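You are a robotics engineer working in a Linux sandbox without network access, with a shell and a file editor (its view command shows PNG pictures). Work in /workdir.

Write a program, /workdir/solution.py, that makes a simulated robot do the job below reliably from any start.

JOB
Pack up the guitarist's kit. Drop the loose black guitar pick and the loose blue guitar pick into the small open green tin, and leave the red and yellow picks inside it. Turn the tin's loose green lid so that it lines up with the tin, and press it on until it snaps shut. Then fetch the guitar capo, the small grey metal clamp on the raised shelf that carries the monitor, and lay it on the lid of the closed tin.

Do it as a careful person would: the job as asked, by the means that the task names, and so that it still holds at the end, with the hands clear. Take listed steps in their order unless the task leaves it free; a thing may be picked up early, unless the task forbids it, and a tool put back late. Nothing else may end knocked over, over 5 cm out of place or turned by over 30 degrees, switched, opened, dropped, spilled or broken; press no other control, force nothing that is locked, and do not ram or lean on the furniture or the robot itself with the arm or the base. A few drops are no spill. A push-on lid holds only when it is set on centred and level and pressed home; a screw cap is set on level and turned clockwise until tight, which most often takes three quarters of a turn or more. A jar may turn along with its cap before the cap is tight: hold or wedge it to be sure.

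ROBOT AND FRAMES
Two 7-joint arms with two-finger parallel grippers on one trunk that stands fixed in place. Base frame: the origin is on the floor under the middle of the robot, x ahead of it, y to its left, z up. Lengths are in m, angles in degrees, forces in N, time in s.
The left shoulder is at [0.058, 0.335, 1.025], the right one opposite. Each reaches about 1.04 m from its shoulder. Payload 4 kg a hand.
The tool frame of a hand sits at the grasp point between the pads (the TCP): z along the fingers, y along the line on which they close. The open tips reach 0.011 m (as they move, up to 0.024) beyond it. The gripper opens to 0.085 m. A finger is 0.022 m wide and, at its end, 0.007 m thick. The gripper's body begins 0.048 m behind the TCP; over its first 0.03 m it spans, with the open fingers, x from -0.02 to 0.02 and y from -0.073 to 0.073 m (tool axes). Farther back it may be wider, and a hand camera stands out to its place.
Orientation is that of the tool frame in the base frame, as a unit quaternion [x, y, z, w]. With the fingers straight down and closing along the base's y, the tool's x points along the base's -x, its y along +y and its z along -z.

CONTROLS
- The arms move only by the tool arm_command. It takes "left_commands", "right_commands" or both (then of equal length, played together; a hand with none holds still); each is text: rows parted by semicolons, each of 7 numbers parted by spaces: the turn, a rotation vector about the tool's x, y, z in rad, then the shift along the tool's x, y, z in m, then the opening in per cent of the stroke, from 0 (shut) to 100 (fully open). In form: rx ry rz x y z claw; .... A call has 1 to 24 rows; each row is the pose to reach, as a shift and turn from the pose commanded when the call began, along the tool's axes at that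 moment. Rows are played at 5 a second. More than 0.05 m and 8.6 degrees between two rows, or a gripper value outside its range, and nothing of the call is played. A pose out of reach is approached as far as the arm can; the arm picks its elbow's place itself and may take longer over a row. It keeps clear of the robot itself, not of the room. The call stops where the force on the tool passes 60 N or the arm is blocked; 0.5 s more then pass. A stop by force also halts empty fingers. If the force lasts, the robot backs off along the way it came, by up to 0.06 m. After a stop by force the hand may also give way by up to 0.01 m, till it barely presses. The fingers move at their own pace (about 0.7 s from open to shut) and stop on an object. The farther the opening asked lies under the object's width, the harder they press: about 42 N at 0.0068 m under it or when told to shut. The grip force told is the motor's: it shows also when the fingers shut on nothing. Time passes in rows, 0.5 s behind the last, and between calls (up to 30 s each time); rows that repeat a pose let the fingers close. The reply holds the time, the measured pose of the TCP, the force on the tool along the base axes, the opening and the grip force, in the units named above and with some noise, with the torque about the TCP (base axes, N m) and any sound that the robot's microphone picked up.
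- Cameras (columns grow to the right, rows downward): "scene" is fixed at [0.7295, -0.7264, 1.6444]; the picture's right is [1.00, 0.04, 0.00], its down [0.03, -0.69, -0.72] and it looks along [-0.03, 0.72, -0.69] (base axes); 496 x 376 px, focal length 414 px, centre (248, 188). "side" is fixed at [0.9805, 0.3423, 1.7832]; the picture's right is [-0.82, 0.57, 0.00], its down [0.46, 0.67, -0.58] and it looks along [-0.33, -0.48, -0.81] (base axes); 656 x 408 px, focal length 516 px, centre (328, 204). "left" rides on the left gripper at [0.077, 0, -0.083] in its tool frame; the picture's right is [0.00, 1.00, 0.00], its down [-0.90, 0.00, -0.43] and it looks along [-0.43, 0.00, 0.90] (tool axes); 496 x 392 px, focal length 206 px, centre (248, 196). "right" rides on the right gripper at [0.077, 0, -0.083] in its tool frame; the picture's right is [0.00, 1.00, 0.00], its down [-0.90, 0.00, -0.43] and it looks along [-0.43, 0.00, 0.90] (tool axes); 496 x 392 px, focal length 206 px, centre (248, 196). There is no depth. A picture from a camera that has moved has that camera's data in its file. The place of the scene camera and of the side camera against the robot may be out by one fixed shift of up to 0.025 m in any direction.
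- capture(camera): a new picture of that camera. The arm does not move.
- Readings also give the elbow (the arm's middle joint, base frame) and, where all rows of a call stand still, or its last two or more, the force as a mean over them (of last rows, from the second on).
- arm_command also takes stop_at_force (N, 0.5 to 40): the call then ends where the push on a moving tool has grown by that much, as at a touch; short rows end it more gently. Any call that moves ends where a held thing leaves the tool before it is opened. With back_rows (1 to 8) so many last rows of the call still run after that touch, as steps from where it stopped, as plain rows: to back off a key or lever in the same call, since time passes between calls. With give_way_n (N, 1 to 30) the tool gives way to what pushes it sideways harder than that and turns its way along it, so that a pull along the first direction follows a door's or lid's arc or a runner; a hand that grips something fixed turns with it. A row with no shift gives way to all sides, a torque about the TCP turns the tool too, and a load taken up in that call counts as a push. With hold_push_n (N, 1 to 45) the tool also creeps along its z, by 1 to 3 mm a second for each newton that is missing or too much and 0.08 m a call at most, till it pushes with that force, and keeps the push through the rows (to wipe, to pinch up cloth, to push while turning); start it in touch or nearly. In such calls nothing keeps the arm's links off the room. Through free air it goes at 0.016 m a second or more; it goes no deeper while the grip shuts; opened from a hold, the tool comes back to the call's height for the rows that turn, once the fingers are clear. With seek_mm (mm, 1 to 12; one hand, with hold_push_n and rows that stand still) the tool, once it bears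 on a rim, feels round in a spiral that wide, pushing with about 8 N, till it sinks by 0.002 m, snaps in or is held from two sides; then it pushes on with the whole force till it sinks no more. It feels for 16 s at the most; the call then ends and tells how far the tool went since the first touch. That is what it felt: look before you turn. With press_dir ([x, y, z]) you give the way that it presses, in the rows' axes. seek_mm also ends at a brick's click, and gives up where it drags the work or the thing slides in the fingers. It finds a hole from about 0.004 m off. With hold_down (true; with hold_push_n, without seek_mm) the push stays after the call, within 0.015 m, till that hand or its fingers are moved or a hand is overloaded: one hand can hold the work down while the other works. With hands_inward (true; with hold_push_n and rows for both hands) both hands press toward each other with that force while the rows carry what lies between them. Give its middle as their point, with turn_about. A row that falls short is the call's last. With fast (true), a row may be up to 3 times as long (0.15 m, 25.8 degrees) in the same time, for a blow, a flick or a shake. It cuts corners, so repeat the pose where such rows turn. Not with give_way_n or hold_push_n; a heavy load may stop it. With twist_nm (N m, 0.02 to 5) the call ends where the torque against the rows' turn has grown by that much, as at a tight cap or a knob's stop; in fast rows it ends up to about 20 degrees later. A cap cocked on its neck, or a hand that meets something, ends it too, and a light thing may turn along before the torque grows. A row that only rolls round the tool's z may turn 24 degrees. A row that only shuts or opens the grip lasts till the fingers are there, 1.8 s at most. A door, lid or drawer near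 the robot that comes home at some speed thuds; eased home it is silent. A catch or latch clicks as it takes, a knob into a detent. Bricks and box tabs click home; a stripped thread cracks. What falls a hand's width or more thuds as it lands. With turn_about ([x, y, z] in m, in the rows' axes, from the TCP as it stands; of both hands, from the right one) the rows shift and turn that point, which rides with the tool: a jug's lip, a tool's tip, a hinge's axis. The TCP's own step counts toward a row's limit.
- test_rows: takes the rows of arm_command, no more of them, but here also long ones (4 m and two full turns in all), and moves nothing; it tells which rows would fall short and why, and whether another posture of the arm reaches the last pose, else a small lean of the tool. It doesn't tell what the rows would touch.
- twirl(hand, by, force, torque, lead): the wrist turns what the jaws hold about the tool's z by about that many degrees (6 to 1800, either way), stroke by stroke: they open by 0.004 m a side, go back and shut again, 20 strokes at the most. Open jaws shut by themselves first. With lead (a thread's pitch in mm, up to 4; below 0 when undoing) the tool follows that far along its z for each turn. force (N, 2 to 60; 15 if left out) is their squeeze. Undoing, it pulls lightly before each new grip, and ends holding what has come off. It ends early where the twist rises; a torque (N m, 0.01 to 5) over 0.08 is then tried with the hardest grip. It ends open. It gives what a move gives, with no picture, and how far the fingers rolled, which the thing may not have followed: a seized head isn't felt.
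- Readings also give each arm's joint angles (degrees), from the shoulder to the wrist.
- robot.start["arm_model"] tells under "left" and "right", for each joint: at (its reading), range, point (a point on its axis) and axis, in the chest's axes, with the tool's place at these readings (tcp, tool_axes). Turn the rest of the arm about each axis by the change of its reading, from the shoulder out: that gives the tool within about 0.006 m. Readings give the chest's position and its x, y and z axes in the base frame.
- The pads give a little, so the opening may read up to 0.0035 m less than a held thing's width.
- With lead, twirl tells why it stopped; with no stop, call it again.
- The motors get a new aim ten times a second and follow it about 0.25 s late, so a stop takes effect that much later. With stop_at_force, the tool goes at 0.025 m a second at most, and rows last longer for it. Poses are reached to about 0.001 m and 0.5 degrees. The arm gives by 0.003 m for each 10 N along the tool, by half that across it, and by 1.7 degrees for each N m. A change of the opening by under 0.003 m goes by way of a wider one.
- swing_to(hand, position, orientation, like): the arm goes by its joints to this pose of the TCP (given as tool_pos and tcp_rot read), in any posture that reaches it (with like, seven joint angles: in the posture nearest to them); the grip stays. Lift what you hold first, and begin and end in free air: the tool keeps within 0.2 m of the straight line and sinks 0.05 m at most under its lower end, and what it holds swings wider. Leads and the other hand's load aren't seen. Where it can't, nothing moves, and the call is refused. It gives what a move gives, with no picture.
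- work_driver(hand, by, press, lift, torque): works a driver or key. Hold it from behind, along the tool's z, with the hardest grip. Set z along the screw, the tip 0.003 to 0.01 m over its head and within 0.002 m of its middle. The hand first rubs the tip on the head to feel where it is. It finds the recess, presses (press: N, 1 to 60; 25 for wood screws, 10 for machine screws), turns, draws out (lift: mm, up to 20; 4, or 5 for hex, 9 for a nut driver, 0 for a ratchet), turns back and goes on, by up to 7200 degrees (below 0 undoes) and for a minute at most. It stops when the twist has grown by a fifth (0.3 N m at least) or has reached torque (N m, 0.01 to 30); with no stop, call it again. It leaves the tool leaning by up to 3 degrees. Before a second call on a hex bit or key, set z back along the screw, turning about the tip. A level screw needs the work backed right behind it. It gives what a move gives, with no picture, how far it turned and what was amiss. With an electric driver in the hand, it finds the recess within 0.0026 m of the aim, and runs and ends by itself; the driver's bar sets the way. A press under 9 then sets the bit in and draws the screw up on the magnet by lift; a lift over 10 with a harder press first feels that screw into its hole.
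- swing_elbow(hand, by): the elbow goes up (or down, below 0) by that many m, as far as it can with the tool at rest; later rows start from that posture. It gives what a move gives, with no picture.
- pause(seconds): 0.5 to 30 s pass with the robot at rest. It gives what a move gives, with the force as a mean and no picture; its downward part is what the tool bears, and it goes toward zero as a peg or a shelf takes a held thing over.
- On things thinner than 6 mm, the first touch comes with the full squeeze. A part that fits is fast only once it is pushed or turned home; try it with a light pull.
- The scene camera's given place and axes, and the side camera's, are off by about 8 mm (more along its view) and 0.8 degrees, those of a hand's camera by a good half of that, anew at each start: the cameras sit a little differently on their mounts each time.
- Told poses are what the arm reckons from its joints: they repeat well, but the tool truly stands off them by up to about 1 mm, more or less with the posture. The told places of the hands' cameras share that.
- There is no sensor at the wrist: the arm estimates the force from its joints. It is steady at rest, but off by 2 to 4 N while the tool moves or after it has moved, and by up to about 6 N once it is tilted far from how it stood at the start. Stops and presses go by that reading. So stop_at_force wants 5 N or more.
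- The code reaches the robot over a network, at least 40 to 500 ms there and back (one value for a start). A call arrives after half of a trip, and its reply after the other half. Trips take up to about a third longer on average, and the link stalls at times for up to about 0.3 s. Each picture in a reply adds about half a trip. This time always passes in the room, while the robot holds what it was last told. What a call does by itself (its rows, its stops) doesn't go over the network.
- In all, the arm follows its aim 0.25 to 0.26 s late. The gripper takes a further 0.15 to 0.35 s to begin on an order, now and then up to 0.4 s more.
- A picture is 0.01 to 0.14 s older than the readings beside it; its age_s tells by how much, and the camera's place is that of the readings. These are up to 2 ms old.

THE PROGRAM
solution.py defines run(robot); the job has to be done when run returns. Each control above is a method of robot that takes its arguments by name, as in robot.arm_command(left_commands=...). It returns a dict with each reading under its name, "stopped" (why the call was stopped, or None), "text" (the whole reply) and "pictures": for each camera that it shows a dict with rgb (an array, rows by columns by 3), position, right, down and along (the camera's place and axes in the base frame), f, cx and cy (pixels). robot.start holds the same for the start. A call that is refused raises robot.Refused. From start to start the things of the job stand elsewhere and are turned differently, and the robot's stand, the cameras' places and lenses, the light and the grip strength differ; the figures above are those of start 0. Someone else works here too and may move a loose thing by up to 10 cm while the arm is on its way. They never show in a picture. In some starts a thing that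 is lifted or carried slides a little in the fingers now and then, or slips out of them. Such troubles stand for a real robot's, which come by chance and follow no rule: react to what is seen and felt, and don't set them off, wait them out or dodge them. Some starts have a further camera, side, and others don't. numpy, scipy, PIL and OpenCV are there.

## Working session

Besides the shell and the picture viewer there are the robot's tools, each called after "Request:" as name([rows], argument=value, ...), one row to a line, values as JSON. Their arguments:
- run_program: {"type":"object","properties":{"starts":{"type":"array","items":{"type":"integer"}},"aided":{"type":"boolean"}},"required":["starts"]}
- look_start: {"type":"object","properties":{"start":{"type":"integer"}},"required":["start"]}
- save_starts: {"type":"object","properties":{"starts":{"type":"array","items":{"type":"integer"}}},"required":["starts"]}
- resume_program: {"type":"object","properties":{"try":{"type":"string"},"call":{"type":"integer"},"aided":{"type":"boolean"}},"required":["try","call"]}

Start 0 reads:
time: 0.0
left_tool_pos: [0.4049, 0.218, 1.1547]
left_tcp_rot: [0.0, 1.0, -0.001, 0.001]
left_force: [0.0, 0.0, 0.0]
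left_wrist_torque: [0.0, 0.0, 0.0]
left_finger_gap: 0.0851
left_finger_force: 0.0
left_joint angles: [-16.8, 9.9, -42.6, 78.4, 6.7, 94.2, 155.1]
left_elbow: [0.1228, 0.3561, 1.44]
right_tool_pos: [0.3373, -0.167, 1.1774]
right_tcp_rot: [0.0, 1.0, 0.0, 0.0]
right_force: [0.0, 0.0, 0.0]
right_wrist_torque: [0.0, 0.0, 0.0]
right_finger_gap: 0.0851
right_finger_force: 0.1
right_joint angles: [17.9, 1.8, -12.9, 80.7, 0.4, 97.6, 149.3]
right_elbow: [0.0729, -0.3322, 1.445]
chest position: [0.0001, -0.0, 1.0248]
chest axes: [[1.0, 0.0, 0.0], [0.0, 1.0, 0.0], [0.0, 0.0, 1.0]]
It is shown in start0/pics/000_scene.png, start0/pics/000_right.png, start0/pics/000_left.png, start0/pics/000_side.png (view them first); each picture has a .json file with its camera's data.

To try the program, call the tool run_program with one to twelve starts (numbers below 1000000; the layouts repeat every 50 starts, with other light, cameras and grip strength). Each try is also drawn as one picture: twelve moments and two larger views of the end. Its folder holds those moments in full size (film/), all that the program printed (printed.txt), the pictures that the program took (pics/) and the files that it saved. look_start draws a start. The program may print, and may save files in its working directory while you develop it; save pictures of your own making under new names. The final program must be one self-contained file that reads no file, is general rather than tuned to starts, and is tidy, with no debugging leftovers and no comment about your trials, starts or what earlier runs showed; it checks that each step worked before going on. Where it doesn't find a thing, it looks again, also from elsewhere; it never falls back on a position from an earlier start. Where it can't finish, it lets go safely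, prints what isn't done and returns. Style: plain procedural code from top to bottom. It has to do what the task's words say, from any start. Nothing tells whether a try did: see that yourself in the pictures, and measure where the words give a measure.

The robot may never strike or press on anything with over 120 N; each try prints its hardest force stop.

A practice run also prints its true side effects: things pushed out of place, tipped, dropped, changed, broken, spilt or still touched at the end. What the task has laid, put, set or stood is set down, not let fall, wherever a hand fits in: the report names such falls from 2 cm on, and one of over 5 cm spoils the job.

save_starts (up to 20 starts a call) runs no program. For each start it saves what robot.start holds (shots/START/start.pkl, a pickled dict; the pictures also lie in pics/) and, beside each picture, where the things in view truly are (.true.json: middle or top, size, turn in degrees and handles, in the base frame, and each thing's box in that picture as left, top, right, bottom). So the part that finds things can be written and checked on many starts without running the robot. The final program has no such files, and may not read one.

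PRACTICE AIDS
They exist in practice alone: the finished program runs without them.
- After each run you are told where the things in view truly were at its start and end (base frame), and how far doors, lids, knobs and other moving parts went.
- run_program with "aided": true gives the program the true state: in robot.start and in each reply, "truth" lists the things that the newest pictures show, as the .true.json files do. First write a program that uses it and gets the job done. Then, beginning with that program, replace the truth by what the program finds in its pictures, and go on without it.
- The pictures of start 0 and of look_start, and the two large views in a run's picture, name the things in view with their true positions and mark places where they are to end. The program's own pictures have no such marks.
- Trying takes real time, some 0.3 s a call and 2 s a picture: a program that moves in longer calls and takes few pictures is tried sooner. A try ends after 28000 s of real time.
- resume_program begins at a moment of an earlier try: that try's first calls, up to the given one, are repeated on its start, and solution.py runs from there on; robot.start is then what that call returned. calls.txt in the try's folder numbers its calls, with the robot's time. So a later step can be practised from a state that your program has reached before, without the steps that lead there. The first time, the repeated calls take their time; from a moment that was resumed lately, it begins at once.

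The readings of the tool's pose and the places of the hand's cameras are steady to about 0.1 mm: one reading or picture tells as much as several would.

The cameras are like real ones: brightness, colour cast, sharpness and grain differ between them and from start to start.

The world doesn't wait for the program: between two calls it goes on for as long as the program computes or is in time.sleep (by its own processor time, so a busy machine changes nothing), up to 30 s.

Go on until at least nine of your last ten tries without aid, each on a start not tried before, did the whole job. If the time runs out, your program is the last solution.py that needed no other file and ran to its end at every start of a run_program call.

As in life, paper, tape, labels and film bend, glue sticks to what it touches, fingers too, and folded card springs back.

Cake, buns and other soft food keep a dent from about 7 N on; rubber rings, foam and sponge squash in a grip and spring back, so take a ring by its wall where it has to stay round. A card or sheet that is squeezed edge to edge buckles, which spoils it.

```bash
cd /workdir; ls -laR . | head -50; cat start0/pics/*.json; nproc; free -g; python3 -V
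```

```text
.:
total 16
drwxr-xr-x  4 agent agent 4096 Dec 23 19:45 .
drwxr-xr-x 22 root  root  4096 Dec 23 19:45 ..
drwxr-xr-x  2 agent agent 4096 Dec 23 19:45 pics
drwxr-xr-x  3 agent agent 4096 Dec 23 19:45 start0

./pics:
total 8
drwxr-xr-x 2 agent agent 4096 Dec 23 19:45 .
drwxr-xr-x 4 agent agent 4096 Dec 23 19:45 ..

./start0:
total 12
drwxr-xr-x 3 agent agent 4096 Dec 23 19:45 .
drwxr-xr-x 4 agent agent 4096 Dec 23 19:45 ..
drwxr-xr-x 2 agent agent 4096 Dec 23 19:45 pics

./start0/pics:
total 1476
drwxr-xr-x 2 agent agent   4096 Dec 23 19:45 .
drwxr-xr-x 3 agent agent   4096 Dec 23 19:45 ..
-rw-r--r-- 1 agent agent    193 Jan  1  1970 000_left.json
-rw-r--r-- 1 agent agent 275092 Jan  1  1970 000_left.png
-rw-r--r-- 1 agent agent    193 Jan  1  1970 000_right.json
-rw-r--r-- 1 agent agent 352991 Jan  1  1970 000_right.png
-rw-r--r-- 1 agent agent    198 Jan  1  1970 000_scene.json
-rw-r--r-- 1 agent agent 356063 Jan  1  1970 000_scene.png
-rw-r--r-- 1 agent agent    197 Jan  1  1970 000_side.json
-rw-r--r-- 1 agent agent 494213 Jan  1  1970 000_side.png
{"position": [0.3276, 0.2189, 1.2371], "right": [-0.0008, 1.0, -0.0004], "down": [0.9018, 0.0009, 0.4321], "along": [0.4321, 0.0, -0.9018], "f": 205.6, "cx": 248.0, "cy": 196.0, "age_s": 0.125}{"position": [0.2604, -0.1663, 1.2596], "right": [-0.0003, 1.0, 0.0006], "down": [0.9022, 0.0, 0.4313], "along": [0.4313, 0.0007, -0.9022], "f": 205.6, "cx": 248.0, "cy": 196.0, "age_s": 0.121}{"position": [0.7295, -0.7264, 1.6444], "right": [0.9992, 0.0391, 0.0], "down": [0.0271, -0.6922, -0.7212], "along": [-0.0282, 0.7207, -0.6927], "f": 414.5, "cx": 248.0, "cy": 188.0, "age_s": 0.127}{"position": [0.9805, 0.3423, 1.7832], "right": [-0.8249, 0.5654, 0.0], "down": [0.4606, 0.672, -0.5799], "along": [-0.3278, -0.4783, -0.8147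], "f": 515.7, "cx": 328.0, "cy": 204.0, "age_s": 0.122}2
               total        used        free      shared  buff/cache   available
Mem:               3           0           3           0           0           3
Swap:              0           0           0
Python 3.13.15
```

View /workdir/start0/pics/000_scene.png

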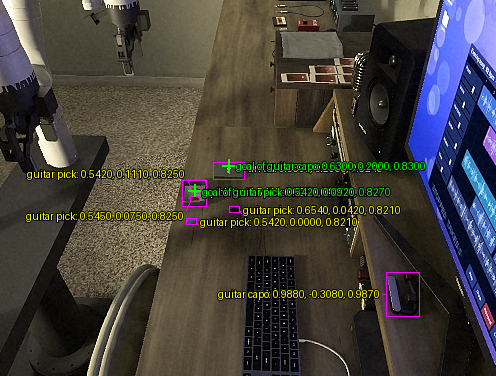

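View /workdir/start0/pics/000_side.png

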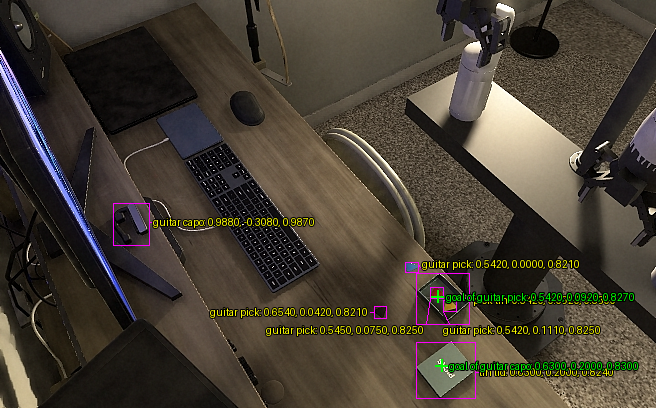

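View /workdir/start0/pics/000_left.png

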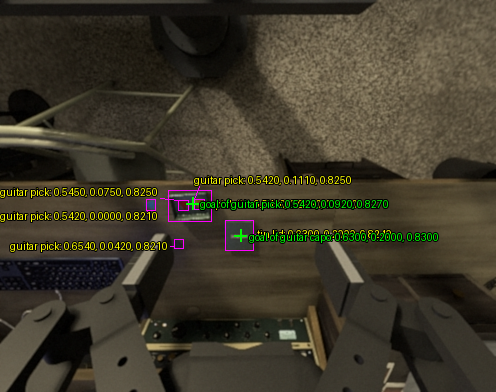

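View /workdir/start0/pics/000_right.png

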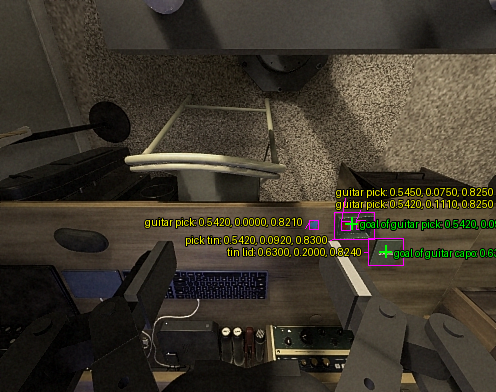

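Request:
save_starts(starts=[0,1,2,3,4,5,6,7,8,9,10,11,12,13,14,15,16,17,18,19])

```text
shots/0: start.pkl, pics/000_scene.true.json, pics/000_right.true.json, pics/000_left.true.json, pics/000_side.true.json
shots/1: start.pkl, pics/000_scene.true.json, pics/000_right.true.json, pics/000_left.true.json, pics/000_side.true.json
shots/2: start.pkl, pics/000_scene.true.json, pics/000_right.true.json, pics/000_left.true.json, pics/000_side.true.json
shots/3: start.pkl, pics/000_scene.true.json, pics/000_right.true.json, pics/000_left.true.json, pics/000_side.true.json
shots/4: start.pkl, pics/000_scene.true.json, pics/000_right.true.json, pics/000_left.true.json, pics/000_side.true.json
shots/5: start.pkl, pics/000_scene.true.json, pics/000_right.true.json, pics/000_left.true.json, pics/000_side.true.json
shots/6: start.pkl, pics/000_scene.true.json, pics/000_right.true.json, pics/000_left.true.json, pics/000_side.true.json
shots/7: start.pkl, pics/000_scene.true.json, pics/000_right.true.json, pics/000_left.true.json, pics/000_side.true.json
shots/8: start.pkl, pics/000_scene.true.json, pics/000_right.true.json, pics/000_left.true.json, pics/000_side.true.json
shots/9: start.pkl, pics/000_scene.true.json, pics/000_right.true.json, pics/000_left.true.json, pics/000_side.true.json
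shots/10: start.pkl, pics/000_scene.true.json, pics/000_right.true.json, pics/000_left.true.json, pics/000_side.true.json
shots/11: start.pkl, pics/000_scene.true.json, pics/000_right.true.json, pics/000_left.true.json, pics/000_side.true.json
shots/12: start.pkl, pics/000_scene.true.json, pics/000_right.true.json, pics/000_left.true.json, pics/000_side.true.json
shots/13: start.pkl, pics/000_scene.true.json, pics/000_right.true.json, pics/000_left.true.json, pics/000_side.true.json
shots/14: start.pkl, pics/000_scene.true.json, pics/000_right.true.json, pics/000_left.true.json, pics/000_side.true.json
shots/15: start.pkl, pics/000_scene.true.json, pics/000_right.true.json, pics/000_left.true.json, pics/000_side.true.json
shots/16: start.pkl, pics/000_scene.true.json, pics/000_right.true.json, pics/000_left.true.json, pics/000_side.true.json
shots/17: start.pkl, pics/000_scene.true.json, pics/000_right.true.json, pics/000_left.true.json, pics/000_side.true.json
shots/18: start.pkl, pics/000_scene.true.json, pics/000_right.true.json, pics/000_left.true.json, pics/000_side.true.json
shots/19: start.pkl, pics/000_scene.true.json, pics/000_right.true.json, pics/000_left.true.json, pics/000_side.true.json
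```

```bash
cd /workdir; ls -R shots/0; cat shots/0/pics/000_scene.true.json; echo; cat shots/0/pics/000_left.true.json; python3 -c "
import pickle
d=pickle.load(open('shots/0/start.pkl','rb'))
for k,v in d.items():
    if k=='pictures':
        for c,p in v.items(): print(c,{a:(b.shape if a=='rgb' else b) for a,b in p.items()})
    else: print(k,':',v)
"
```

```text
shots/0:
pics
start.pkl

shots/0/pics:
000_left.json
000_left.png
000_left.true.json
000_right.json
000_right.png
000_right.true.json
000_scene.json
000_scene.png
000_scene.true.json
000_side.json
000_side.png
000_side.true.json
{"time_s": 0.0, "things": [{"name": "guitar pick", "centre": [0.654, 0.042, 0.821], "size": [0.022, 0.026, 0.001], "yaw": -76.0, "tilt": 0, "foot_top_z": [0.82, 0.821], "box": [229, 206, 239, 212]}, {"name": "pick tin", "centre": [0.542, 0.092, 0.83], "size": [0.062, 0.082, 0.02], "yaw": 4.0, "tilt": 0, "foot_top_z": [0.82, 0.84], "box": [182, 180, 206, 206]}, {"name": "guitar pick", "centre": [0.542, 0.0, 0.821], "size": [0.022, 0.026, 0.001], "yaw": -122.0, "tilt": 0, "foot_top_z": [0.82, 0.821], "box": [186, 218, 196, 224]}, {"name": "guitar capo", "centre": [0.988, -0.308, 0.987], "size": [0.087, 0.055, 0.023], "yaw": -93.0, "tilt": 2, "foot_top_z": [0.975, 1.0], "box": [386, 272, 419, 316]}, {"name": "tin lid", "centre": [0.63, 0.2, 0.824], "size": [0.066, 0.086, 0.008], "yaw": -90.0, "tilt": 0, "foot_top_z": [0.82, 0.827], "box": [213, 162, 244, 179]}, {"name": "guitar pick", "centre": [0.542, 0.111, 0.825], "size": [0.022, 0.026, 0.001], "yaw": 94.0, "tilt": 0, "foot_top_z": [0.824, 0.825], "box": [191, 187, 200, 193]}, {"name": "guitar pick", "centre": [0.545, 0.075, 0.825], "size": [0.022, 0.026, 0.001], "yaw": 94.0, "tilt": 0, "foot_top_z": [0.824, 0.825], "box": [190, 196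, 199, 201]}]}
{"time_s": 0.0, "things": [{"name": "guitar pick", "centre": [0.654, 0.042, 0.821], "size": [0.022, 0.026, 0.001], "yaw": -76.0, "tilt": 0, "foot_top_z": [0.82, 0.821], "box": [174, 239, 183, 248]}, {"name": "pick tin", "centre": [0.542, 0.092, 0.83], "size": [0.062, 0.082, 0.02], "yaw": 4.0, "tilt": 0, "foot_top_z": [0.82, 0.84], "box": [168, 190, 211, 221]}, {"name": "guitar pick", "centre": [0.542, 0.0, 0.821], "size": [0.022, 0.026, 0.001], "yaw": -122.0, "tilt": 0, "foot_top_z": [0.82, 0.821], "box": [146, 199, 155, 210]}, {"name": "guitar capo", "centre": [0.988, -0.308, 0.987], "size": [0.087, 0.055, 0.023], "yaw": -93.0, "tilt": 2, "foot_top_z": [0.975, 1.0]}, {"name": "tin lid", "centre": [0.63, 0.2, 0.824], "size": [0.066, 0.086, 0.008], "yaw": -90.0, "tilt": 0, "foot_top_z": [0.82, 0.827], "box": [225, 220, 253, 250]}, {"name": "guitar pick", "centre": [0.542, 0.111, 0.825], "size": [0.022, 0.026, 0.001], "yaw": 94.0, "tilt": 0, "foot_top_z": [0.824, 0.825], "box": [194, 199, 204, 209]}, {"name": "guitar pick", "centre": [0.545, 0.075, 0.825], "size": [0.022, 0.026, 0.001], "yaw": 94.0, "tilt": 0, "foot_top_z": [0.824, 0.825], "box": [178, 200, 188, 210]}]}stopped : None
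text : time: 0.0
left_tool_pos: [0.4049, 0.218, 1.1547]
left_tcp_rot: [0.0, 1.0, -0.001, 0.001]
left_force: [0.0, 0.0, 0.0]
left_wrist_torque: [0.0, 0.0, 0.0]
left_finger_gap: 0.0851
left_finger_force: 0.0
left_joint angles: [-16.8, 9.9, -42.6, 78.4, 6.7, 94.2, 155.1]
left_elbow: [0.1228, 0.3561, 1.44]
right_tool_pos: [0.3373, -0.167, 1.1774]
right_tcp_rot: [0.0, 1.0, 0.0, 0.0]
right_force: [0.0, 0.0, 0.0]
right_wrist_torque: [0.0, 0.0, 0.0]
right_finger_gap: 0.0851
right_finger_force: 0.1
right_joint angles: [17.9, 1.8, -12.9, 80.7, 0.4, 97.6, 149.3]
right_elbow: [0.0729, -0.3322, 1.445]
chest position: [0.0001, -0.0, 1.0248]
chest axes: [[1.0, 0.0, 0.0], [0.0, 1.0, 0.0], [0.0, 0.0, 1.0]]
time : 0.0
left_tool_pos : [0.4049, 0.218, 1.1547]
left_tcp_rot : [0.0, 1.0, -0.001, 0.001]
left_force : [0.0, 0.0, 0.0]
left_wrist_torque : [0.0, 0.0, 0.0]
left_finger_gap : 0.0851
left_finger_force : 0.0
left_joint angles : [-16.8, 9.9, -42.6, 78.4, 6.7, 94.2, 155.1]
left_elbow : [0.1228, 0.3561, 1.44]
right_tool_pos : [0.3373, -0.167, 1.1774]
right_tcp_rot : [0.0, 1.0, 0.0, 0.0]
right_force : [0.0, 0.0, 0.0]
right_wrist_torque : [0.0, 0.0, 0.0]
right_finger_gap : 0.0851
right_finger_force : 0.1
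right_joint angles : [17.9, 1.8, -12.9, 80.7, 0.4, 97.6, 149.3]
right_elbow : [0.0729, -0.3322, 1.445]
chest position : [0.0001, -0.0, 1.0248]
chest axes : [[1.0, 0.0, 0.0], [0.0, 1.0, 0.0], [0.0, 0.0, 1.0]]
scene {'position': array([ 0.7295, -0.7264,  1.6444]), 'right': array([0.9992, 0.0391, 0.    ]), 'down': array([ 0.0271, -0.6922, -0.7212]), 'along': array([-0.0282,  0.7207, -0.6927]), 'f': 414.5, 'cx': 248.0, 'cy': 188.0, 'age_s': 0.127, 'rgb': (376, 496, 3)}
right {'position': array([ 0.2604, -0.1663,  1.2596]), 'right': array([-3.e-04,  1.e+00,  6.e-04]), 'down': array([0.9022, 0.    , 0.4313]), 'along': array([ 4.313e-01,  7.000e-04, -9.022e-01]), 'f': 205.6, 'cx': 248.0, 'cy': 196.0, 'age_s': 0.121, 'rgb': (392, 496, 3)}
left {'position': array([0.3276, 0.2189, 1.2371]), 'right': array([-8.e-04,  1.e+00, -4.e-04]), 'down': array([9.018e-01, 9.000e-04, 4.321e-01]), 'along': array([ 0.4321,  0.    , -0.9018]), 'f': 205.6, 'cx': 248.0, 'cy': 196.0, 'age_s': 0.125, 'rgb': (392, 496, 3)}
side {'position': array([0.9805, 0.3423, 1.7832]), 'right': array([-0.8249,  0.5654,  0.    ]), 'down': array([ 0.4606,  0.672 , -0.5799]), 'along': array([-0.3278, -0.4783, -0.8147]), 'f': 515.7, 'cx': 328.0, 'cy': 204.0, 'age_s': 0.122, 'rgb': (408, 656, 3)}
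arm_model : {'left': {'at': [-16.8, 9.87, -42.6, 78.38, 6.66, 94.22, 155.12], 'range': [[-175.0, 175.0], [-126.0, 126.0], [-175.0, 175.0], [2.0, 145.0], [-175.0, 175.0], [-117.0, 117.0], [-175.0, 175.0]], 'point': [[0.06, 0.33, -0.1284], [0.0584, 0.3351, 0.0], [0.0911, 0.3517, 0.2073], [0.1229, 0.3564, 0.4153], [0.3088, 0.2632, 0.4316], [0.4046, 0.2186, 0.4395], [0.4046, 0.2183, 0.2721]], 'axis': [[0.0, 0.0, -1.0], [-0.289, 0.9573, 0.0], [0.1641, 0.0495, 0.9852], [0.4257, 0.8974, -0.116], [0.9047, -0.4195, 0.0749], [0.4207, 0.9072, -0.0004], [0.0009, -0.0009, -1.0]], 'slides': [False, False, False, False, False, False, False], 'tcp': [0.4048, 0.2182, 0.13], 'tool_axes': [[-1.0, 0.0, -0.0009], [0.0, 1.0, -0.0009], [0.0009, -0.0009, -1.0]]}, 'right': {'at': [17.88, 1.76, -12.86, 80.71, 0.39, 97.57, 149.31], 'range': [[-175.0, 175.0], [-126.0, 126.0], [-175.0, 175.0], [2.0, 145.0], [-175.0, 175.0], [-117.0, 117.0], [-175.0, 175.0]], 'point': [[0.06, -0.33, -0.1284], [0.0617, -0.3351, 0.0], [0.0698, -0.3392, 0.2103], [0.0727, -0.3317, 0.4206], [0.2471, -0.2208, 0.4481], [0.3373, -0.1671, 0.4621], [0.3373, -0.1669, 0.2946]], 'axis': [[0.0, 0.0, 1.0], [-0.307, 0.9517, 0.0], [-0.0293, -0.0095, -0.9995], [-0.511, 0.8596, 0.0069], [-0.8526, -0.5057, -0.1318], [-0.5102, 0.8601, 0.0001], [0.0, -0.0001, 1.0]], 'slides': [False, False, False, False, False, False, False], 'tcp': [0.3373, -0.1669, 0.1526], 'tool_axes': [[-1.0, 0.0002, 0.0], [0.0002, 1.0, 0.0001], [0.0, 0.0001, -1.0]]}}
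```

Request:
save_starts(starts=[20,21,22,23,24,25,26,27,28,29,30,31,32,33,34,35,36,37,38,39])

```text
shots/20: start.pkl, pics/000_scene.true.json, pics/000_right.true.json, pics/000_left.true.json, pics/000_side.true.json
shots/21: start.pkl, pics/000_scene.true.json, pics/000_right.true.json, pics/000_left.true.json, pics/000_side.true.json
shots/22: start.pkl, pics/000_scene.true.json, pics/000_right.true.json, pics/000_left.true.json, pics/000_side.true.json
shots/23: start.pkl, pics/000_scene.true.json, pics/000_right.true.json, pics/000_left.true.json, pics/000_side.true.json
shots/24: start.pkl, pics/000_scene.true.json, pics/000_right.true.json, pics/000_left.true.json, pics/000_side.true.json
shots/25: start.pkl, pics/000_scene.true.json, pics/000_right.true.json, pics/000_left.true.json, pics/000_side.true.json
shots/26: start.pkl, pics/000_scene.true.json, pics/000_right.true.json, pics/000_left.true.json, pics/000_side.true.json
shots/27: start.pkl, pics/000_scene.true.json, pics/000_right.true.json, pics/000_left.true.json, pics/000_side.true.json
shots/28: start.pkl, pics/000_scene.true.json, pics/000_right.true.json, pics/000_left.true.json, pics/000_side.true.json
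shots/29: start.pkl, pics/000_scene.true.json, pics/000_right.true.json, pics/000_left.true.json, pics/000_side.true.json
shots/30: start.pkl, pics/000_scene.true.json, pics/000_right.true.json, pics/000_left.true.json, pics/000_side.true.json
shots/31: start.pkl, pics/000_scene.true.json, pics/000_right.true.json, pics/000_left.true.json, pics/000_side.true.json
shots/32: start.pkl, pics/000_scene.true.json, pics/000_right.true.json, pics/000_left.true.json, pics/000_side.true.json
shots/33: start.pkl, pics/000_scene.true.json, pics/000_right.true.json, pics/000_left.true.json, pics/000_side.true.json
shots/34: start.pkl, pics/000_scene.true.json, pics/000_right.true.json, pics/000_left.true.json, pics/000_side.true.json
shots/35: start.pkl, pics/000_scene.true.json, pics/000_right.true.json, pics/000_left.true.json, pics/000_side.true.json
shots/36: start.pkl, pics/000_scene.true.json, pics/000_right.true.json, pics/000_left.true.json, pics/000_side.true.json
shots/37: start.pkl, pics/000_scene.true.json, pics/000_right.true.json, pics/000_left.true.json, pics/000_side.true.json
shots/38: start.pkl, pics/000_scene.true.json, pics/000_right.true.json, pics/000_left.true.json, pics/000_side.true.json
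shots/39: start.pkl, pics/000_scene.true.json, pics/000_right.true.json, pics/000_left.true.json, pics/000_side.true.json
```

```bash
cd /workdir; cat > tab.py <<'E'
import json,pickle,glob,numpy as np
np.set_printoptions(precision=3,suppress=True,linewidth=200)
for s in range(40):
    d=pickle.load(open(f'shots/{s}/start.pkl','rb'))
    t=json.load(open(f'shots/{s}/pics/000_scene.true.json'))['things']
    print(s,list(d['pictures'].keys()), d['chest position'], 'L',d['left_tool_pos'],'R',d['right_tool_pos'])
    print('   scene',d['pictures']['scene']['position'],d['pictures']['scene']['along'],d['pictures']['scene']['f'],d['pictures']['scene']['rgb'].shape, d['pictures']['left']['f'],d['pictures']['left']['rgb'].shape,d['pictures']['right']['f'])
    for x in t: print('    ',x['name'],x['centre'],x['size'],x['yaw'],x['tilt'],x['foot_top_z'],'box' in x)
E
python3 tab.py | head -150
```

```text
0 ['scene', 'right', 'left', 'side'] [0.0001, -0.0, 1.0248] L [0.4049, 0.218, 1.1547] R [0.3373, -0.167, 1.1774]
   scene [ 0.73  -0.726  1.644] [-0.028  0.721 -0.693] 414.5 (376, 496, 3) 205.6 (392, 496, 3) 205.6
     guitar pick [0.654, 0.042, 0.821] [0.022, 0.026, 0.001] -76.0 0 [0.82, 0.821] True
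     pick tin [0.542, 0.092, 0.83] [0.062, 0.082, 0.02] 4.0 0 [0.82, 0.84] True
     guitar pick [0.542, 0.0, 0.821] [0.022, 0.026, 0.001] -122.0 0 [0.82, 0.821] True
     guitar capo [0.988, -0.308, 0.987] [0.087, 0.055, 0.023] -93.0 2 [0.975, 1.0] True
     tin lid [0.63, 0.2, 0.824] [0.066, 0.086, 0.008] -90.0 0 [0.82, 0.827] True
     guitar pick [0.542, 0.111, 0.825] [0.022, 0.026, 0.001] 94.0 0 [0.824, 0.825] True
     guitar pick [0.545, 0.075, 0.825] [0.022, 0.026, 0.001] 94.0 0 [0.824, 0.825] True
1 ['scene', 'right', 'left', 'side'] [-0.0, 0.0001, 1.0247] L [0.409, 0.2113, 1.1544] R [0.3365, -0.1682, 1.2193]
   scene [ 0.976 -0.961  1.843] [-0.258  0.694 -0.672] 516.5 (376, 496, 3) 205.6 (392, 496, 3) 205.6
     guitar pick [0.621, -0.009, 0.821] [0.022, 0.026, 0.001] -82.0 0 [0.82, 0.821] True
     pick tin [0.559, 0.043, 0.83] [0.062, 0.082, 0.02] 155.0 0 [0.82, 0.84] True
     guitar pick [0.757, 0.148, 0.821] [0.022, 0.026, 0.001] 14.0 0 [0.82, 0.821] True
     guitar capo [0.988, -0.308, 0.987] [0.087, 0.055, 0.023] -93.0 2 [0.975, 1.0] True
     tin lid [0.63, 0.2, 0.824] [0.066, 0.086, 0.008] -90.0 0 [0.82, 0.827] True
     guitar pick [0.565, 0.059, 0.825] [0.022, 0.026, 0.001] -115.0 0 [0.824, 0.825] True
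     guitar pick [0.549, 0.026, 0.825] [0.022, 0.026, 0.001] -115.0 0 [0.824, 0.825] True
2 ['scene', 'right', 'left', 'side'] [-0.0001, -0.0001, 1.0249] L [0.4114, 0.2064, 1.1545] R [0.3448, -0.1514, 1.1806]
   scene [ 0.874 -0.779  1.54 ] [-0.195  0.771 -0.606] 463.6 (376, 496, 3) 205.6 (392, 496, 3) 205.6
     guitar pick [0.536, -0.061, 0.821] [0.022, 0.026, 0.001] 127.0 0 [0.82, 0.821] True
     pick tin [0.82, 0.108, 0.83] [0.062, 0.082, 0.02] -32.0 0 [0.82, 0.84] True
     guitar pick [0.746, -0.056, 0.821] [0.022, 0.026, 0.001] -87.0 0 [0.82, 0.821] True
     guitar capo [0.988, -0.308, 0.987] [0.087, 0.055, 0.023] -93.0 2 [0.975, 1.0] True
     tin lid [0.63, 0.2, 0.824] [0.066, 0.086, 0.008] -90.0 0 [0.82, 0.827] True
3 ['scene', 'right', 'left', 'side'] [0.0001, -0.0, 1.0247] L [0.3569, 0.1189, 1.1547] R [0.3429, -0.1549, 1.1919]
   scene [0.904 0.517 1.728] [-0.243 -0.592 -0.768] 399.9 (376, 496, 3) 205.6 (392, 496, 3) 205.6
     guitar pick [0.754, 0.016, 0.821] [0.022, 0.026, 0.001] -174.0 0 [0.82, 0.821] True
     pick tin [0.737, -0.06, 0.83] [0.062, 0.082, 0.02] 130.0 0 [0.82, 0.84] True
     guitar pick [0.657, 0.281, 0.821] [0.022, 0.026, 0.001] 22.0 0 [0.82, 0.821] True
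     guitar capo [0.988, -0.358, 0.987] [0.087, 0.055, 0.023] -93.0 2 [0.975, 1.0] True
     tin lid [0.63, 0.15, 0.824] [0.066, 0.086, 0.008] -90.0 0 [0.82, 0.827] True
4 ['scene', 'right', 'left', 'side'] [0.0, -0.0002, 1.0249] L [0.3562, 0.1244, 1.1544] R [0.3386, -0.1636, 1.2311]
   scene [ 0.679 -0.643  1.665] [ 0.015  0.667 -0.745] 380.3 (376, 496, 3) 205.6 (392, 496, 3) 205.6
     guitar pick [0.593, -0.007, 0.821] [0.022, 0.026, 0.001] 127.0 0 [0.82, 0.821] True
     pick tin [0.766, 0.043, 0.83] [0.062, 0.082, 0.02] 180.0 0 [0.82, 0.84] True
     guitar pick [0.581, 0.055, 0.821] [0.022, 0.026, 0.001] -40.0 0 [0.82, 0.821] True
     guitar capo [0.988, -0.258, 0.987] [0.087, 0.055, 0.023] -93.0 2 [0.975, 1.0] True
     tin lid [0.63, 0.25, 0.824] [0.066, 0.086, 0.008] -90.0 0 [0.82, 0.827] True
5 ['scene', 'right', 'left', 'side'] [0.0, 0.0, 1.0248] L [0.3562, 0.1189, 1.1546] R [0.3384, -0.1641, 1.2067]
   scene [ 0.858 -0.771  1.561] [-0.183  0.75  -0.636] 446.0 (376, 496, 3) 205.6 (392, 496, 3) 205.6
     guitar pick [0.523, -0.075, 0.821] [0.022, 0.026, 0.001] -90.0 0 [0.82, 0.821] True
     pick tin [0.79, -0.012, 0.83] [0.062, 0.082, 0.02] -30.0 0 [0.82, 0.84] True
     guitar pick [0.785, 0.122, 0.821] [0.022, 0.026, 0.001] 137.0 0 [0.82, 0.821] True
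     guitar capo [0.988, -0.308, 0.987] [0.087, 0.055, 0.023] -93.0 2 [0.975, 1.0] True
     tin lid [0.63, 0.2, 0.824] [0.066, 0.086, 0.008] -90.0 0 [0.82, 0.827] True
6 ['scene', 'right', 'left', 'side'] [-0.0002, -0.0, 1.0246] L [0.3869, 0.2477, 1.1543] R [0.3608, -0.1037, 1.1543]
   scene [1.003 0.474 1.744] [-0.318 -0.514 -0.796] 396.2 (376, 496, 3) 205.6 (392, 496, 3) 205.6
     guitar pick [0.646, -0.012, 0.821] [0.022, 0.026, 0.001] -169.0 0 [0.82, 0.821] True
     pick tin [0.684, 0.073, 0.83] [0.062, 0.082, 0.02] -24.0 0 [0.82, 0.84] True
     guitar pick [0.756, 0.315, 0.821] [0.022, 0.026, 0.001] -25.0 0 [0.82, 0.821] True
     guitar capo [0.988, -0.308, 0.987] [0.087, 0.055, 0.023] -93.0 2 [0.975, 1.0] True
     tin lid [0.63, 0.2, 0.824] [0.066, 0.086, 0.008] -90.0 0 [0.82, 0.827] True
7 ['scene', 'right', 'left', 'side'] [-0.0001, 0.0001, 1.0247] L [0.3236, 0.1916, 1.218] R [0.4233, -0.1779, 1.1547]
   scene [ 0.987 -0.639  1.603] [-0.338  0.657 -0.674] 383.8 (376, 496, 3) 205.6 (392, 496, 3) 205.6
     guitar pick [0.763, 0.049, 0.821] [0.022, 0.026, 0.001] -61.0 0 [0.82, 0.821] True
     pick tin [0.663, 0.051, 0.83] [0.062, 0.082, 0.02] 29.0 0 [0.82, 0.84] True
     guitar pick [0.514, 0.121, 0.821] [0.022, 0.026, 0.001] -16.0 0 [0.82, 0.821] False
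     guitar capo [0.988, -0.258, 0.987] [0.087, 0.055, 0.023] -93.0 2 [0.975, 1.0] True
     tin lid [0.63, 0.25, 0.824] [0.066, 0.086, 0.008] -90.0 0 [0.82, 0.827] TrueTraceback (most recent call last):
  File "/workdir/tab.py", line 8, in <module>
    for x in t: print('    ',x['name'],x['centre'],x['size'],x['yaw'],x['tilt'],x['foot_top_z'],'box' in x)
                                                   ~^^^^^^^^
KeyError: 'size'
```

```bash
cd /workdir; cat shots/7/pics/000_scene.true.json; cat > tab.py <<'E'
import json,pickle,glob,numpy as np
np.set_printoptions(precision=3,suppress=True,linewidth=200)
for s in range(40):
    d=pickle.load(open(f'shots/{s}/start.pkl','rb'))
    t=json.load(open(f'shots/{s}/pics/000_scene.true.json'))['things']
    o=f"{s} {len(d['pictures'])} sc{d['pictures']['scene']['position']} "
    for x in t:
        if x['name']=='guitar pick' and x['centre'][2]>0.823: continue
        o+=f" {x['name'][-4:]}{x['centre'][:2] if x['name']!='guitar capo' else x['centre']}/{x.get('yaw')}"
    print(o.replace(', ',','))
E
python3 tab.py
```

```text
{"time_s": 0.0, "things": [{"name": "guitar pick", "centre": [0.763, 0.049, 0.821], "size": [0.022, 0.026, 0.001], "yaw": -61.0, "tilt": 0, "foot_top_z": [0.82, 0.821], "box": [283, 220, 292, 226]}, {"name": "pick tin", "centre": [0.663, 0.051, 0.83], "size": [0.062, 0.082, 0.02], "yaw": 29.0, "tilt": 0, "foot_top_z": [0.82, 0.84], "box": [244, 196, 267, 221]}, {"name": "guitar pick", "centre": [0.514, 0.121, 0.821], "size": [0.022, 0.026, 0.001], "yaw": -16.0, "tilt": 0, "foot_top_z": [0.82, 0.821]}, {"name": "guitar capo", "centre": [0.988, -0.258, 0.987], "size": [0.087, 0.055, 0.023], "yaw": -93.0, "tilt": 2, "foot_top_z": [0.975, 1.0], "box": [323, 293, 363, 337]}, {"name": "tin lid", "centre": [0.63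, 0.25, 0.824], "size": [0.066, 0.086, 0.008], "yaw": -90.0, "tilt": 0, "foot_top_z": [0.82, 0.827], "box": [256, 158, 289, 178]}, {"name": "space key", "centre": [0.71, -0.193, 0.827], "handles": [[0.71, -0.193, 0.829]], "moves": "slides", "axis": [0.0, 0.0, -1.0], "now": -0.0, "shut_open": [0.0, 0.002], "box": [213, 262, 241, 298]}, {"name": "alt key", "centre": [0.71, -0.127, 0.827], "handles": [[0.71, -0.127, 0.829]], "moves": "slides", "axis": [0.0, 0.0, -1.0], "now": -0.0, "shut_open": [0.0, 0.002], "box": [236, 256, 245, 264]}, {"name": "fn key", "centre": [0.71, -0.104, 0.827], "handles": [[0.71, -0.104, 0.829]], "moves": "slides", "axis": [0.0, 0.0, -1.0], "now": -0.0, "shut_open": [0.0, 0.002], "box": [240, 249, 249, 257]}, {"name": "second alt key", "centre": [0.71, -0.259, 0.827], "handles": [[0.71, -0.259, 0.829]], "moves": "slides", "axis": [0.0, 0.0, -1.0], "now": -0.0, "shut_open": [0.0, 0.002], "box": [208, 297, 218, 306]}, {"name": "ctrl key", "centre": [0.71, -0.078, 0.827], "handles": [[0.71, -0.078, 0.829]], "moves": "slides", "axis": [0.0, 0.0, -1.0], "now": -0.0, "shut_open": [0.0, 0.002], "box": [244, 242, 254, 251]}, {"name": "menu key", "centre": [0.71, -0.282, 0.827], "handles": [[0.71, -0.282, 0.829]], "moves": "slides", "axis": [0.0, 0.0, -1.0], "now": -0.0, "shut_open": [0.0, 0.002], "box": [203, 304, 213, 315]}, {"name": "letter v key", "centre": [0.728, -0.17, 0.827], "handles": [[0.728, -0.17, 0.829]], "moves": "slides", "axis": [0.0, 0.0, -1.0], "now": -0.0, "shut_open": [0.0, 0.002], "box": [235, 272, 243, 279]}, {"name": "letter b key", "centre": [0.728, -0.188, 0.827], "handles": [[0.728, -0.188, 0.829]], "moves": "slides", "axis": [0.0, 0.0, -1.0], "now": -0.0, "shut_open": [0.0, 0.002], "box": [231, 277, 239, 285]}, {"name": "letter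 c key", "centre": [0.728, -0.152, 0.827], "handles": [[0.728, -0.152, 0.829]], "moves": "slides", "axis": [0.0, 0.0, -1.0], "now": -0.0, "shut_open": [0.0, 0.002], "box": [238, 266, 246, 273]}, {"name": "letter n key", "centre": [0.728, -0.207, 0.827], "handles": [[0.728, -0.207, 0.829]], "moves": "slides", "axis": [0.0, 0.0, -1.0], "now": -0.0, "shut_open": [0.0, 0.002], "box": [227, 283, 236, 291]}, {"name": "letter x key", "centre": [0.728, -0.133, 0.827], "handles": [[0.728, -0.133, 0.829]], "moves": "slides", "axis": [0.0, 0.0, -1.0], "now": -0.0, "shut_open": [0.0, 0.002], "box": [242, 261, 250, 268]}]}0 4 sc[ 0.73  -0.726  1.644]  pick[0.654,0.042]/-76.0  tin[0.542,0.092]/4.0 pick[0.542,0.0]/-122.0 capo[0.988,-0.308,0.987]/-93.0  lid[0.63,0.2]/-90.0
1 4 sc[ 0.976 -0.961  1.843]  pick[0.621,-0.009]/-82.0  tin[0.559,0.043]/155.0 pick[0.757,0.148]/14.0 capo[0.988,-0.308,0.987]/-93.0  lid[0.63,0.2]/-90.0
2 4 sc[ 0.874 -0.779  1.54 ]  pick[0.536,-0.061]/127.0  tin[0.82,0.108]/-32.0 pick[0.746,-0.056]/-87.0 capo[0.988,-0.308,0.987]/-93.0  lid[0.63,0.2]/-90.0
3 4 sc[0.904 0.517 1.728]  pick[0.754,0.016]/-174.0  tin[0.737,-0.06]/130.0 pick[0.657,0.281]/22.0 capo[0.988,-0.358,0.987]/-93.0  lid[0.63,0.15]/-90.0
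4 4 sc[ 0.679 -0.643  1.665]  pick[0.593,-0.007]/127.0  tin[0.766,0.043]/180.0 pick[0.581,0.055]/-40.0 capo[0.988,-0.258,0.987]/-93.0  lid[0.63,0.25]/-90.0
5 4 sc[ 0.858 -0.771  1.561]  pick[0.523,-0.075]/-90.0  tin[0.79,-0.012]/-30.0 pick[0.785,0.122]/137.0 capo[0.988,-0.308,0.987]/-93.0  lid[0.63,0.2]/-90.0
6 4 sc[1.003 0.474 1.744]  pick[0.646,-0.012]/-169.0  tin[0.684,0.073]/-24.0 pick[0.756,0.315]/-25.0 capo[0.988,-0.308,0.987]/-93.0  lid[0.63,0.2]/-90.0
7 4 sc[ 0.987 -0.639  1.603]  pick[0.763,0.049]/-61.0  tin[0.663,0.051]/29.0 pick[0.514,0.121]/-16.0 capo[0.988,-0.258,0.987]/-93.0  lid[0.63,0.25]/-90.0  key[0.71,-0.193]/None  key[0.71,-0.127]/None  key[0.71,-0.104]/None  key[0.71,-0.259]/None  key[0.71,-0.078]/None  key[0.71,-0.282]/None  key[0.728,-0.17]/None  key[0.728,-0.188]/None  key[0.728,-0.152]/None  key[0.728,-0.207]/None  key[0.728,-0.133]/None
8 4 sc[ 0.926 -0.752  1.612]  pick[0.548,-0.042]/72.0  tin[0.698,0.0]/103.0 pick[0.6,-0.051]/-59.0 capo[0.988,-0.358,0.987]/-93.0  lid[0.63,0.15]/-90.0
9 4 sc[ 0.957 -0.805  1.52 ]  pick[0.638,-0.051]/-27.0  tin[0.551,0.043]/19.0 pick[0.621,0.06]/97.0 capo[0.988,-0.358,0.987]/-93.0  lid[0.63,0.15]/-90.0
10 4 sc[0.905 0.488 1.71 ]  pick[0.813,-0.067]/39.0  tin[0.557,0.021]/97.0 pick[0.774,-0.011]/-168.0 capo[0.988,-0.308,0.987]/-93.0  lid[0.63,0.2]/-90.0  key[0.71,-0.177]/None  key[0.71,-0.243]/None  key[0.71,-0.154]/None  key[0.71,-0.128]/None
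11 4 sc[ 0.827 -0.572  1.753]  pick[0.813,-0.052]/179.0  tin[0.709,0.066]/-5.0 pick[0.609,0.137]/23.0 capo[0.988,-0.308,0.987]/-93.0  lid[0.63,0.2]/-90.0
12 4 sc[0.649 0.669 1.544]  pick[0.629,0.037]/-67.0  tin[0.808,0.072]/-103.0 pick[0.798,-0.064]/59.0 capo[0.988,-0.308,0.987]/-93.0  lid[0.63,0.2]/-90.0
13 4 sc[0.904 0.709 1.945]  pick[0.731,-0.128]/-126.0  tin[0.825,0.004]/95.0 pick[0.83,0.061]/98.0 capo[0.988,-0.358,0.987]/-93.0  lid[0.63,0.15]/-90.0
14 4 sc[ 0.951 -0.635  1.679]  pick[0.512,-0.032]/21.0  tin[0.597,0.014]/23.0 pick[0.693,0.04]/-131.0 capo[0.988,-0.308,0.987]/-93.0  lid[0.63,0.2]/-90.0
15 4 sc[0.945 0.524 1.617]  pick[0.527,-0.073]/178.0  tin[0.629,-0.061]/2.0 pick[0.716,-0.129]/-118.0 capo[0.988,-0.358,0.987]/-93.0  lid[0.63,0.15]/-90.0
16 4 sc[0.096 0.994 1.701]  pick[0.775,0.161]/131.0  tin[0.532,0.055]/51.0 pick[0.726,0.378]/156.0 capo[0.988,-0.308,0.987]/-93.0  lid[0.63,0.2]/-90.0
17 4 sc[ 0.73  -0.85   1.543]  pick[0.675,0.014]/49.0  tin[0.753,-0.007]/15.0 pick[0.552,-0.002]/-177.0 capo[0.988,-0.358,0.987]/-93.0  lid[0.63,0.15]/-90.0
18 4 sc[ 0.775 -0.685  1.676]  pick[0.526,0.046]/-107.0  tin[0.734,0.073]/38.0 pick[0.685,0.304]/-17.0 capo[0.988,-0.308,0.987]/-93.0  lid[0.63,0.2]/-90.0
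19 4 sc[ 0.671 -0.76   1.668]  pick[0.543,-0.126]/87.0  tin[0.574,0.046]/3.0 pick[0.685,0.013]/-73.0 capo[0.988,-0.358,0.987]/-93.0  lid[0.63,0.15]/-90.0
20 4 sc[0.752 0.485 1.791]  pick[0.693,-0.114]/-68.0  tin[0.749,0.109]/19.0 pick[0.701,0.288]/111.0 capo[0.988,-0.358,0.987]/-93.0  lid[0.63,0.15]/-90.0  key[0.71,-0.203]/None  key[0.71,-0.178]/None  key[0.71,-0.226]/None
21 4 sc[0.784 0.743 1.557]  pick[0.813,-0.043]/-146.0  tin[0.734,0.078]/-112.0 pick[0.888,0.33]/3.0 capo[0.988,-0.308,0.987]/-93.0  lid[0.63,0.2]/-90.0
22 4 sc[ 0.913 -0.709  1.615]  pick[0.532,0.124]/70.0  tin[0.671,-0.014]/-31.0 pick[0.592,0.11]/-160.0 capo[0.988,-0.308,0.987]/-93.0  lid[0.63,0.2]/-90.0
23 4 sc[0.966 0.546 1.626]  pick[0.679,-0.071]/-94.0  tin[0.782,0.187]/34.0 pick[0.761,-0.056]/-88.0 capo[0.988,-0.308,0.987]/-93.0  lid[0.63,0.2]/-90.0  key[0.71,-0.177]/None  key[0.71,-0.154]/None  key[0.71,-0.243]/None  key[0.71,-0.128]/None
24 4 sc[ 0.651 -0.655  1.734]  pick[0.836,-0.015]/-77.0  tin[0.697,-0.025]/173.0 pick[0.788,0.178]/-103.0 capo[0.988,-0.358,0.987]/-93.0  lid[0.63,0.15]/-90.0
25 4 sc[ 0.4   -0.726  1.582]  pick[0.78,-0.031]/-59.0  tin[0.554,0.026]/108.0 pick[0.692,0.017]/-102.0 capo[0.988,-0.308,0.987]/-93.0  lid[0.63,0.2]/-90.0
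26 4 sc[ 0.915 -0.828  1.529]  pick[0.509,-0.077]/-157.0  tin[0.695,0.016]/-73.0 pick[0.874,0.02]/147.0 capo[0.988,-0.358,0.987]/-93.0  lid[0.63,0.15]/-90.0
27 4 sc[1.002 0.878 1.871]  pick[0.808,-0.057]/-62.0  tin[0.634,0.3]/-125.0 pick[0.54,0.082]/88.0 capo[0.988,-0.308,0.987]/-93.0  lid[0.63,0.2]/-90.0 lter[0.378,-0.865]/None rest[0.596,-0.609]/None
28 4 sc[ 0.71  -0.797  1.558]  pick[0.539,0.006]/-2.0  tin[0.687,-0.022]/-73.0 pick[0.575,-0.093]/-16.0 capo[0.988,-0.308,0.987]/-93.0  lid[0.63,0.2]/-90.0
29 4 sc[0.465 0.705 1.497]  pick[0.516,0.038]/-156.0  tin[0.602,0.082]/87.0 pick[0.831,0.098]/140.0 capo[0.988,-0.308,0.987]/-93.0  lid[0.63,0.2]/-90.0
30 4 sc[0.578 0.698 1.482]  pick[0.744,-0.029]/117.0  tin[0.608,0.032]/16.0 pick[0.747,0.155]/62.0 capo[0.988,-0.308,0.987]/-93.0  lid[0.63,0.2]/-90.0
31 4 sc[0.754 0.636 1.664]  pick[0.722,-0.02]/-71.0  tin[0.539,-0.011]/-179.0 pick[0.728,0.134]/114.0 capo[0.988,-0.258,0.987]/-93.0  lid[0.63,0.25]/-90.0
32 4 sc[0.62  0.833 1.521]  pick[0.792,0.025]/-164.0  tin[0.784,0.123]/22.0 pick[0.551,0.373]/-163.0 capo[0.988,-0.258,0.987]/-93.0  lid[0.63,0.25]/-90.0
33 4 sc[ 0.943 -0.704  1.581]  pick[0.716,0.09]/-95.0  tin[0.61,-0.03]/-113.0 pick[0.814,-0.036]/73.0 capo[0.988,-0.308,0.987]/-93.0  lid[0.63,0.2]/-90.0  key[0.71,-0.177]/None  key[0.71,-0.154]/None  key[0.71,-0.243]/None  key[0.71,-0.128]/None
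34 4 sc[0.867 0.471 1.776]  pick[0.771,0.065]/-106.0  tin[0.768,0.001]/-170.0 pick[0.813,0.296]/80.0 capo[0.988,-0.308,0.987]/-93.0  lid[0.63,0.2]/-90.0
35 4 sc[0.768 0.599 1.648]  pick[0.695,0.057]/4.0  tin[0.539,-0.049]/-67.0 pick[0.845,0.132]/106.0 capo[0.988,-0.308,0.987]/-93.0  lid[0.63,0.2]/-90.0
36 4 sc[ 0.706 -0.667  1.612]  pick[0.617,0.154]/-124.0  tin[0.771,0.192]/101.0 pick[0.646,0.321]/-31.0 capo[0.988,-0.258,0.987]/-93.0  lid[0.63,0.25]/-90.0
37 4 sc[ 0.599 -0.82   1.47 ]  pick[0.617,-0.018]/-63.0  tin[0.673,0.106]/-13.0 pick[0.649,-0.048]/160.0 capo[0.988,-0.308,0.987]/-93.0  lid[0.63,0.2]/-90.0  key[0.71,-0.177]/None  key[0.71,-0.243]/None  key[0.71,-0.154]/None
38 4 sc[0.662 0.756 1.473]  pick[0.646,-0.024]/84.0  tin[0.809,-0.03]/-176.0 pick[0.869,0.281]/162.0 capo[0.988,-0.308,0.987]/-93.0  lid[0.63,0.2]/-90.0
39 4 sc[0.845 0.684 1.496]  pick[0.67,0.067]/-158.0  tin[0.569,0.003]/-33.0 pick[0.873,0.112]/80.0 capo[0.988,-0.308,0.987]/-93.0  lid[0.63,0.2]/-90.0
```

```bash
cd /workdir; cat > mont.py <<'E'
import pickle,sys,numpy as np,cv2
def load(s): return pickle.load(open(f'/workdir/shots/{s}/start.pkl','rb'))
def tile(ims,cols,size=None):
    if size is None: size=(max(i.shape[1] for i in ims),max(i.shape[0] for i in ims))
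    out=[]
    for im in ims:
        c=np.zeros((size[1],size[0],3),np.uint8); 
        if im.ndim==2: im=np.dstack([im]*3)
        c[:im.shape[0],:im.shape[1]]=im[:size[1],:size[0]]; out.append(c)
    while len(out)%cols: out.append(np.zeros_like(out[0]))
    return np.vstack([np.hstack(out[i:i+cols]) for i in range(0,len(out),cols)])
def save(n,im): cv2.imwrite(n,im[...,::-1] if im.ndim==3 else im)
E
mkdir -p v; python3 -c "
from mont import *
d=load(0)
save('v/a.png',tile([cv2.resize(d['pictures'][c]['rgb'],None,fx=1.5,fy=1.5,interpolation=cv2.INTER_CUBIC) for c in ['scene','side','left','right']],2))
save('v/b.png',tile([load(s)['pictures']['scene']['rgb'] for s in range(1,13)],4))
"
```

```text
(no output)
```

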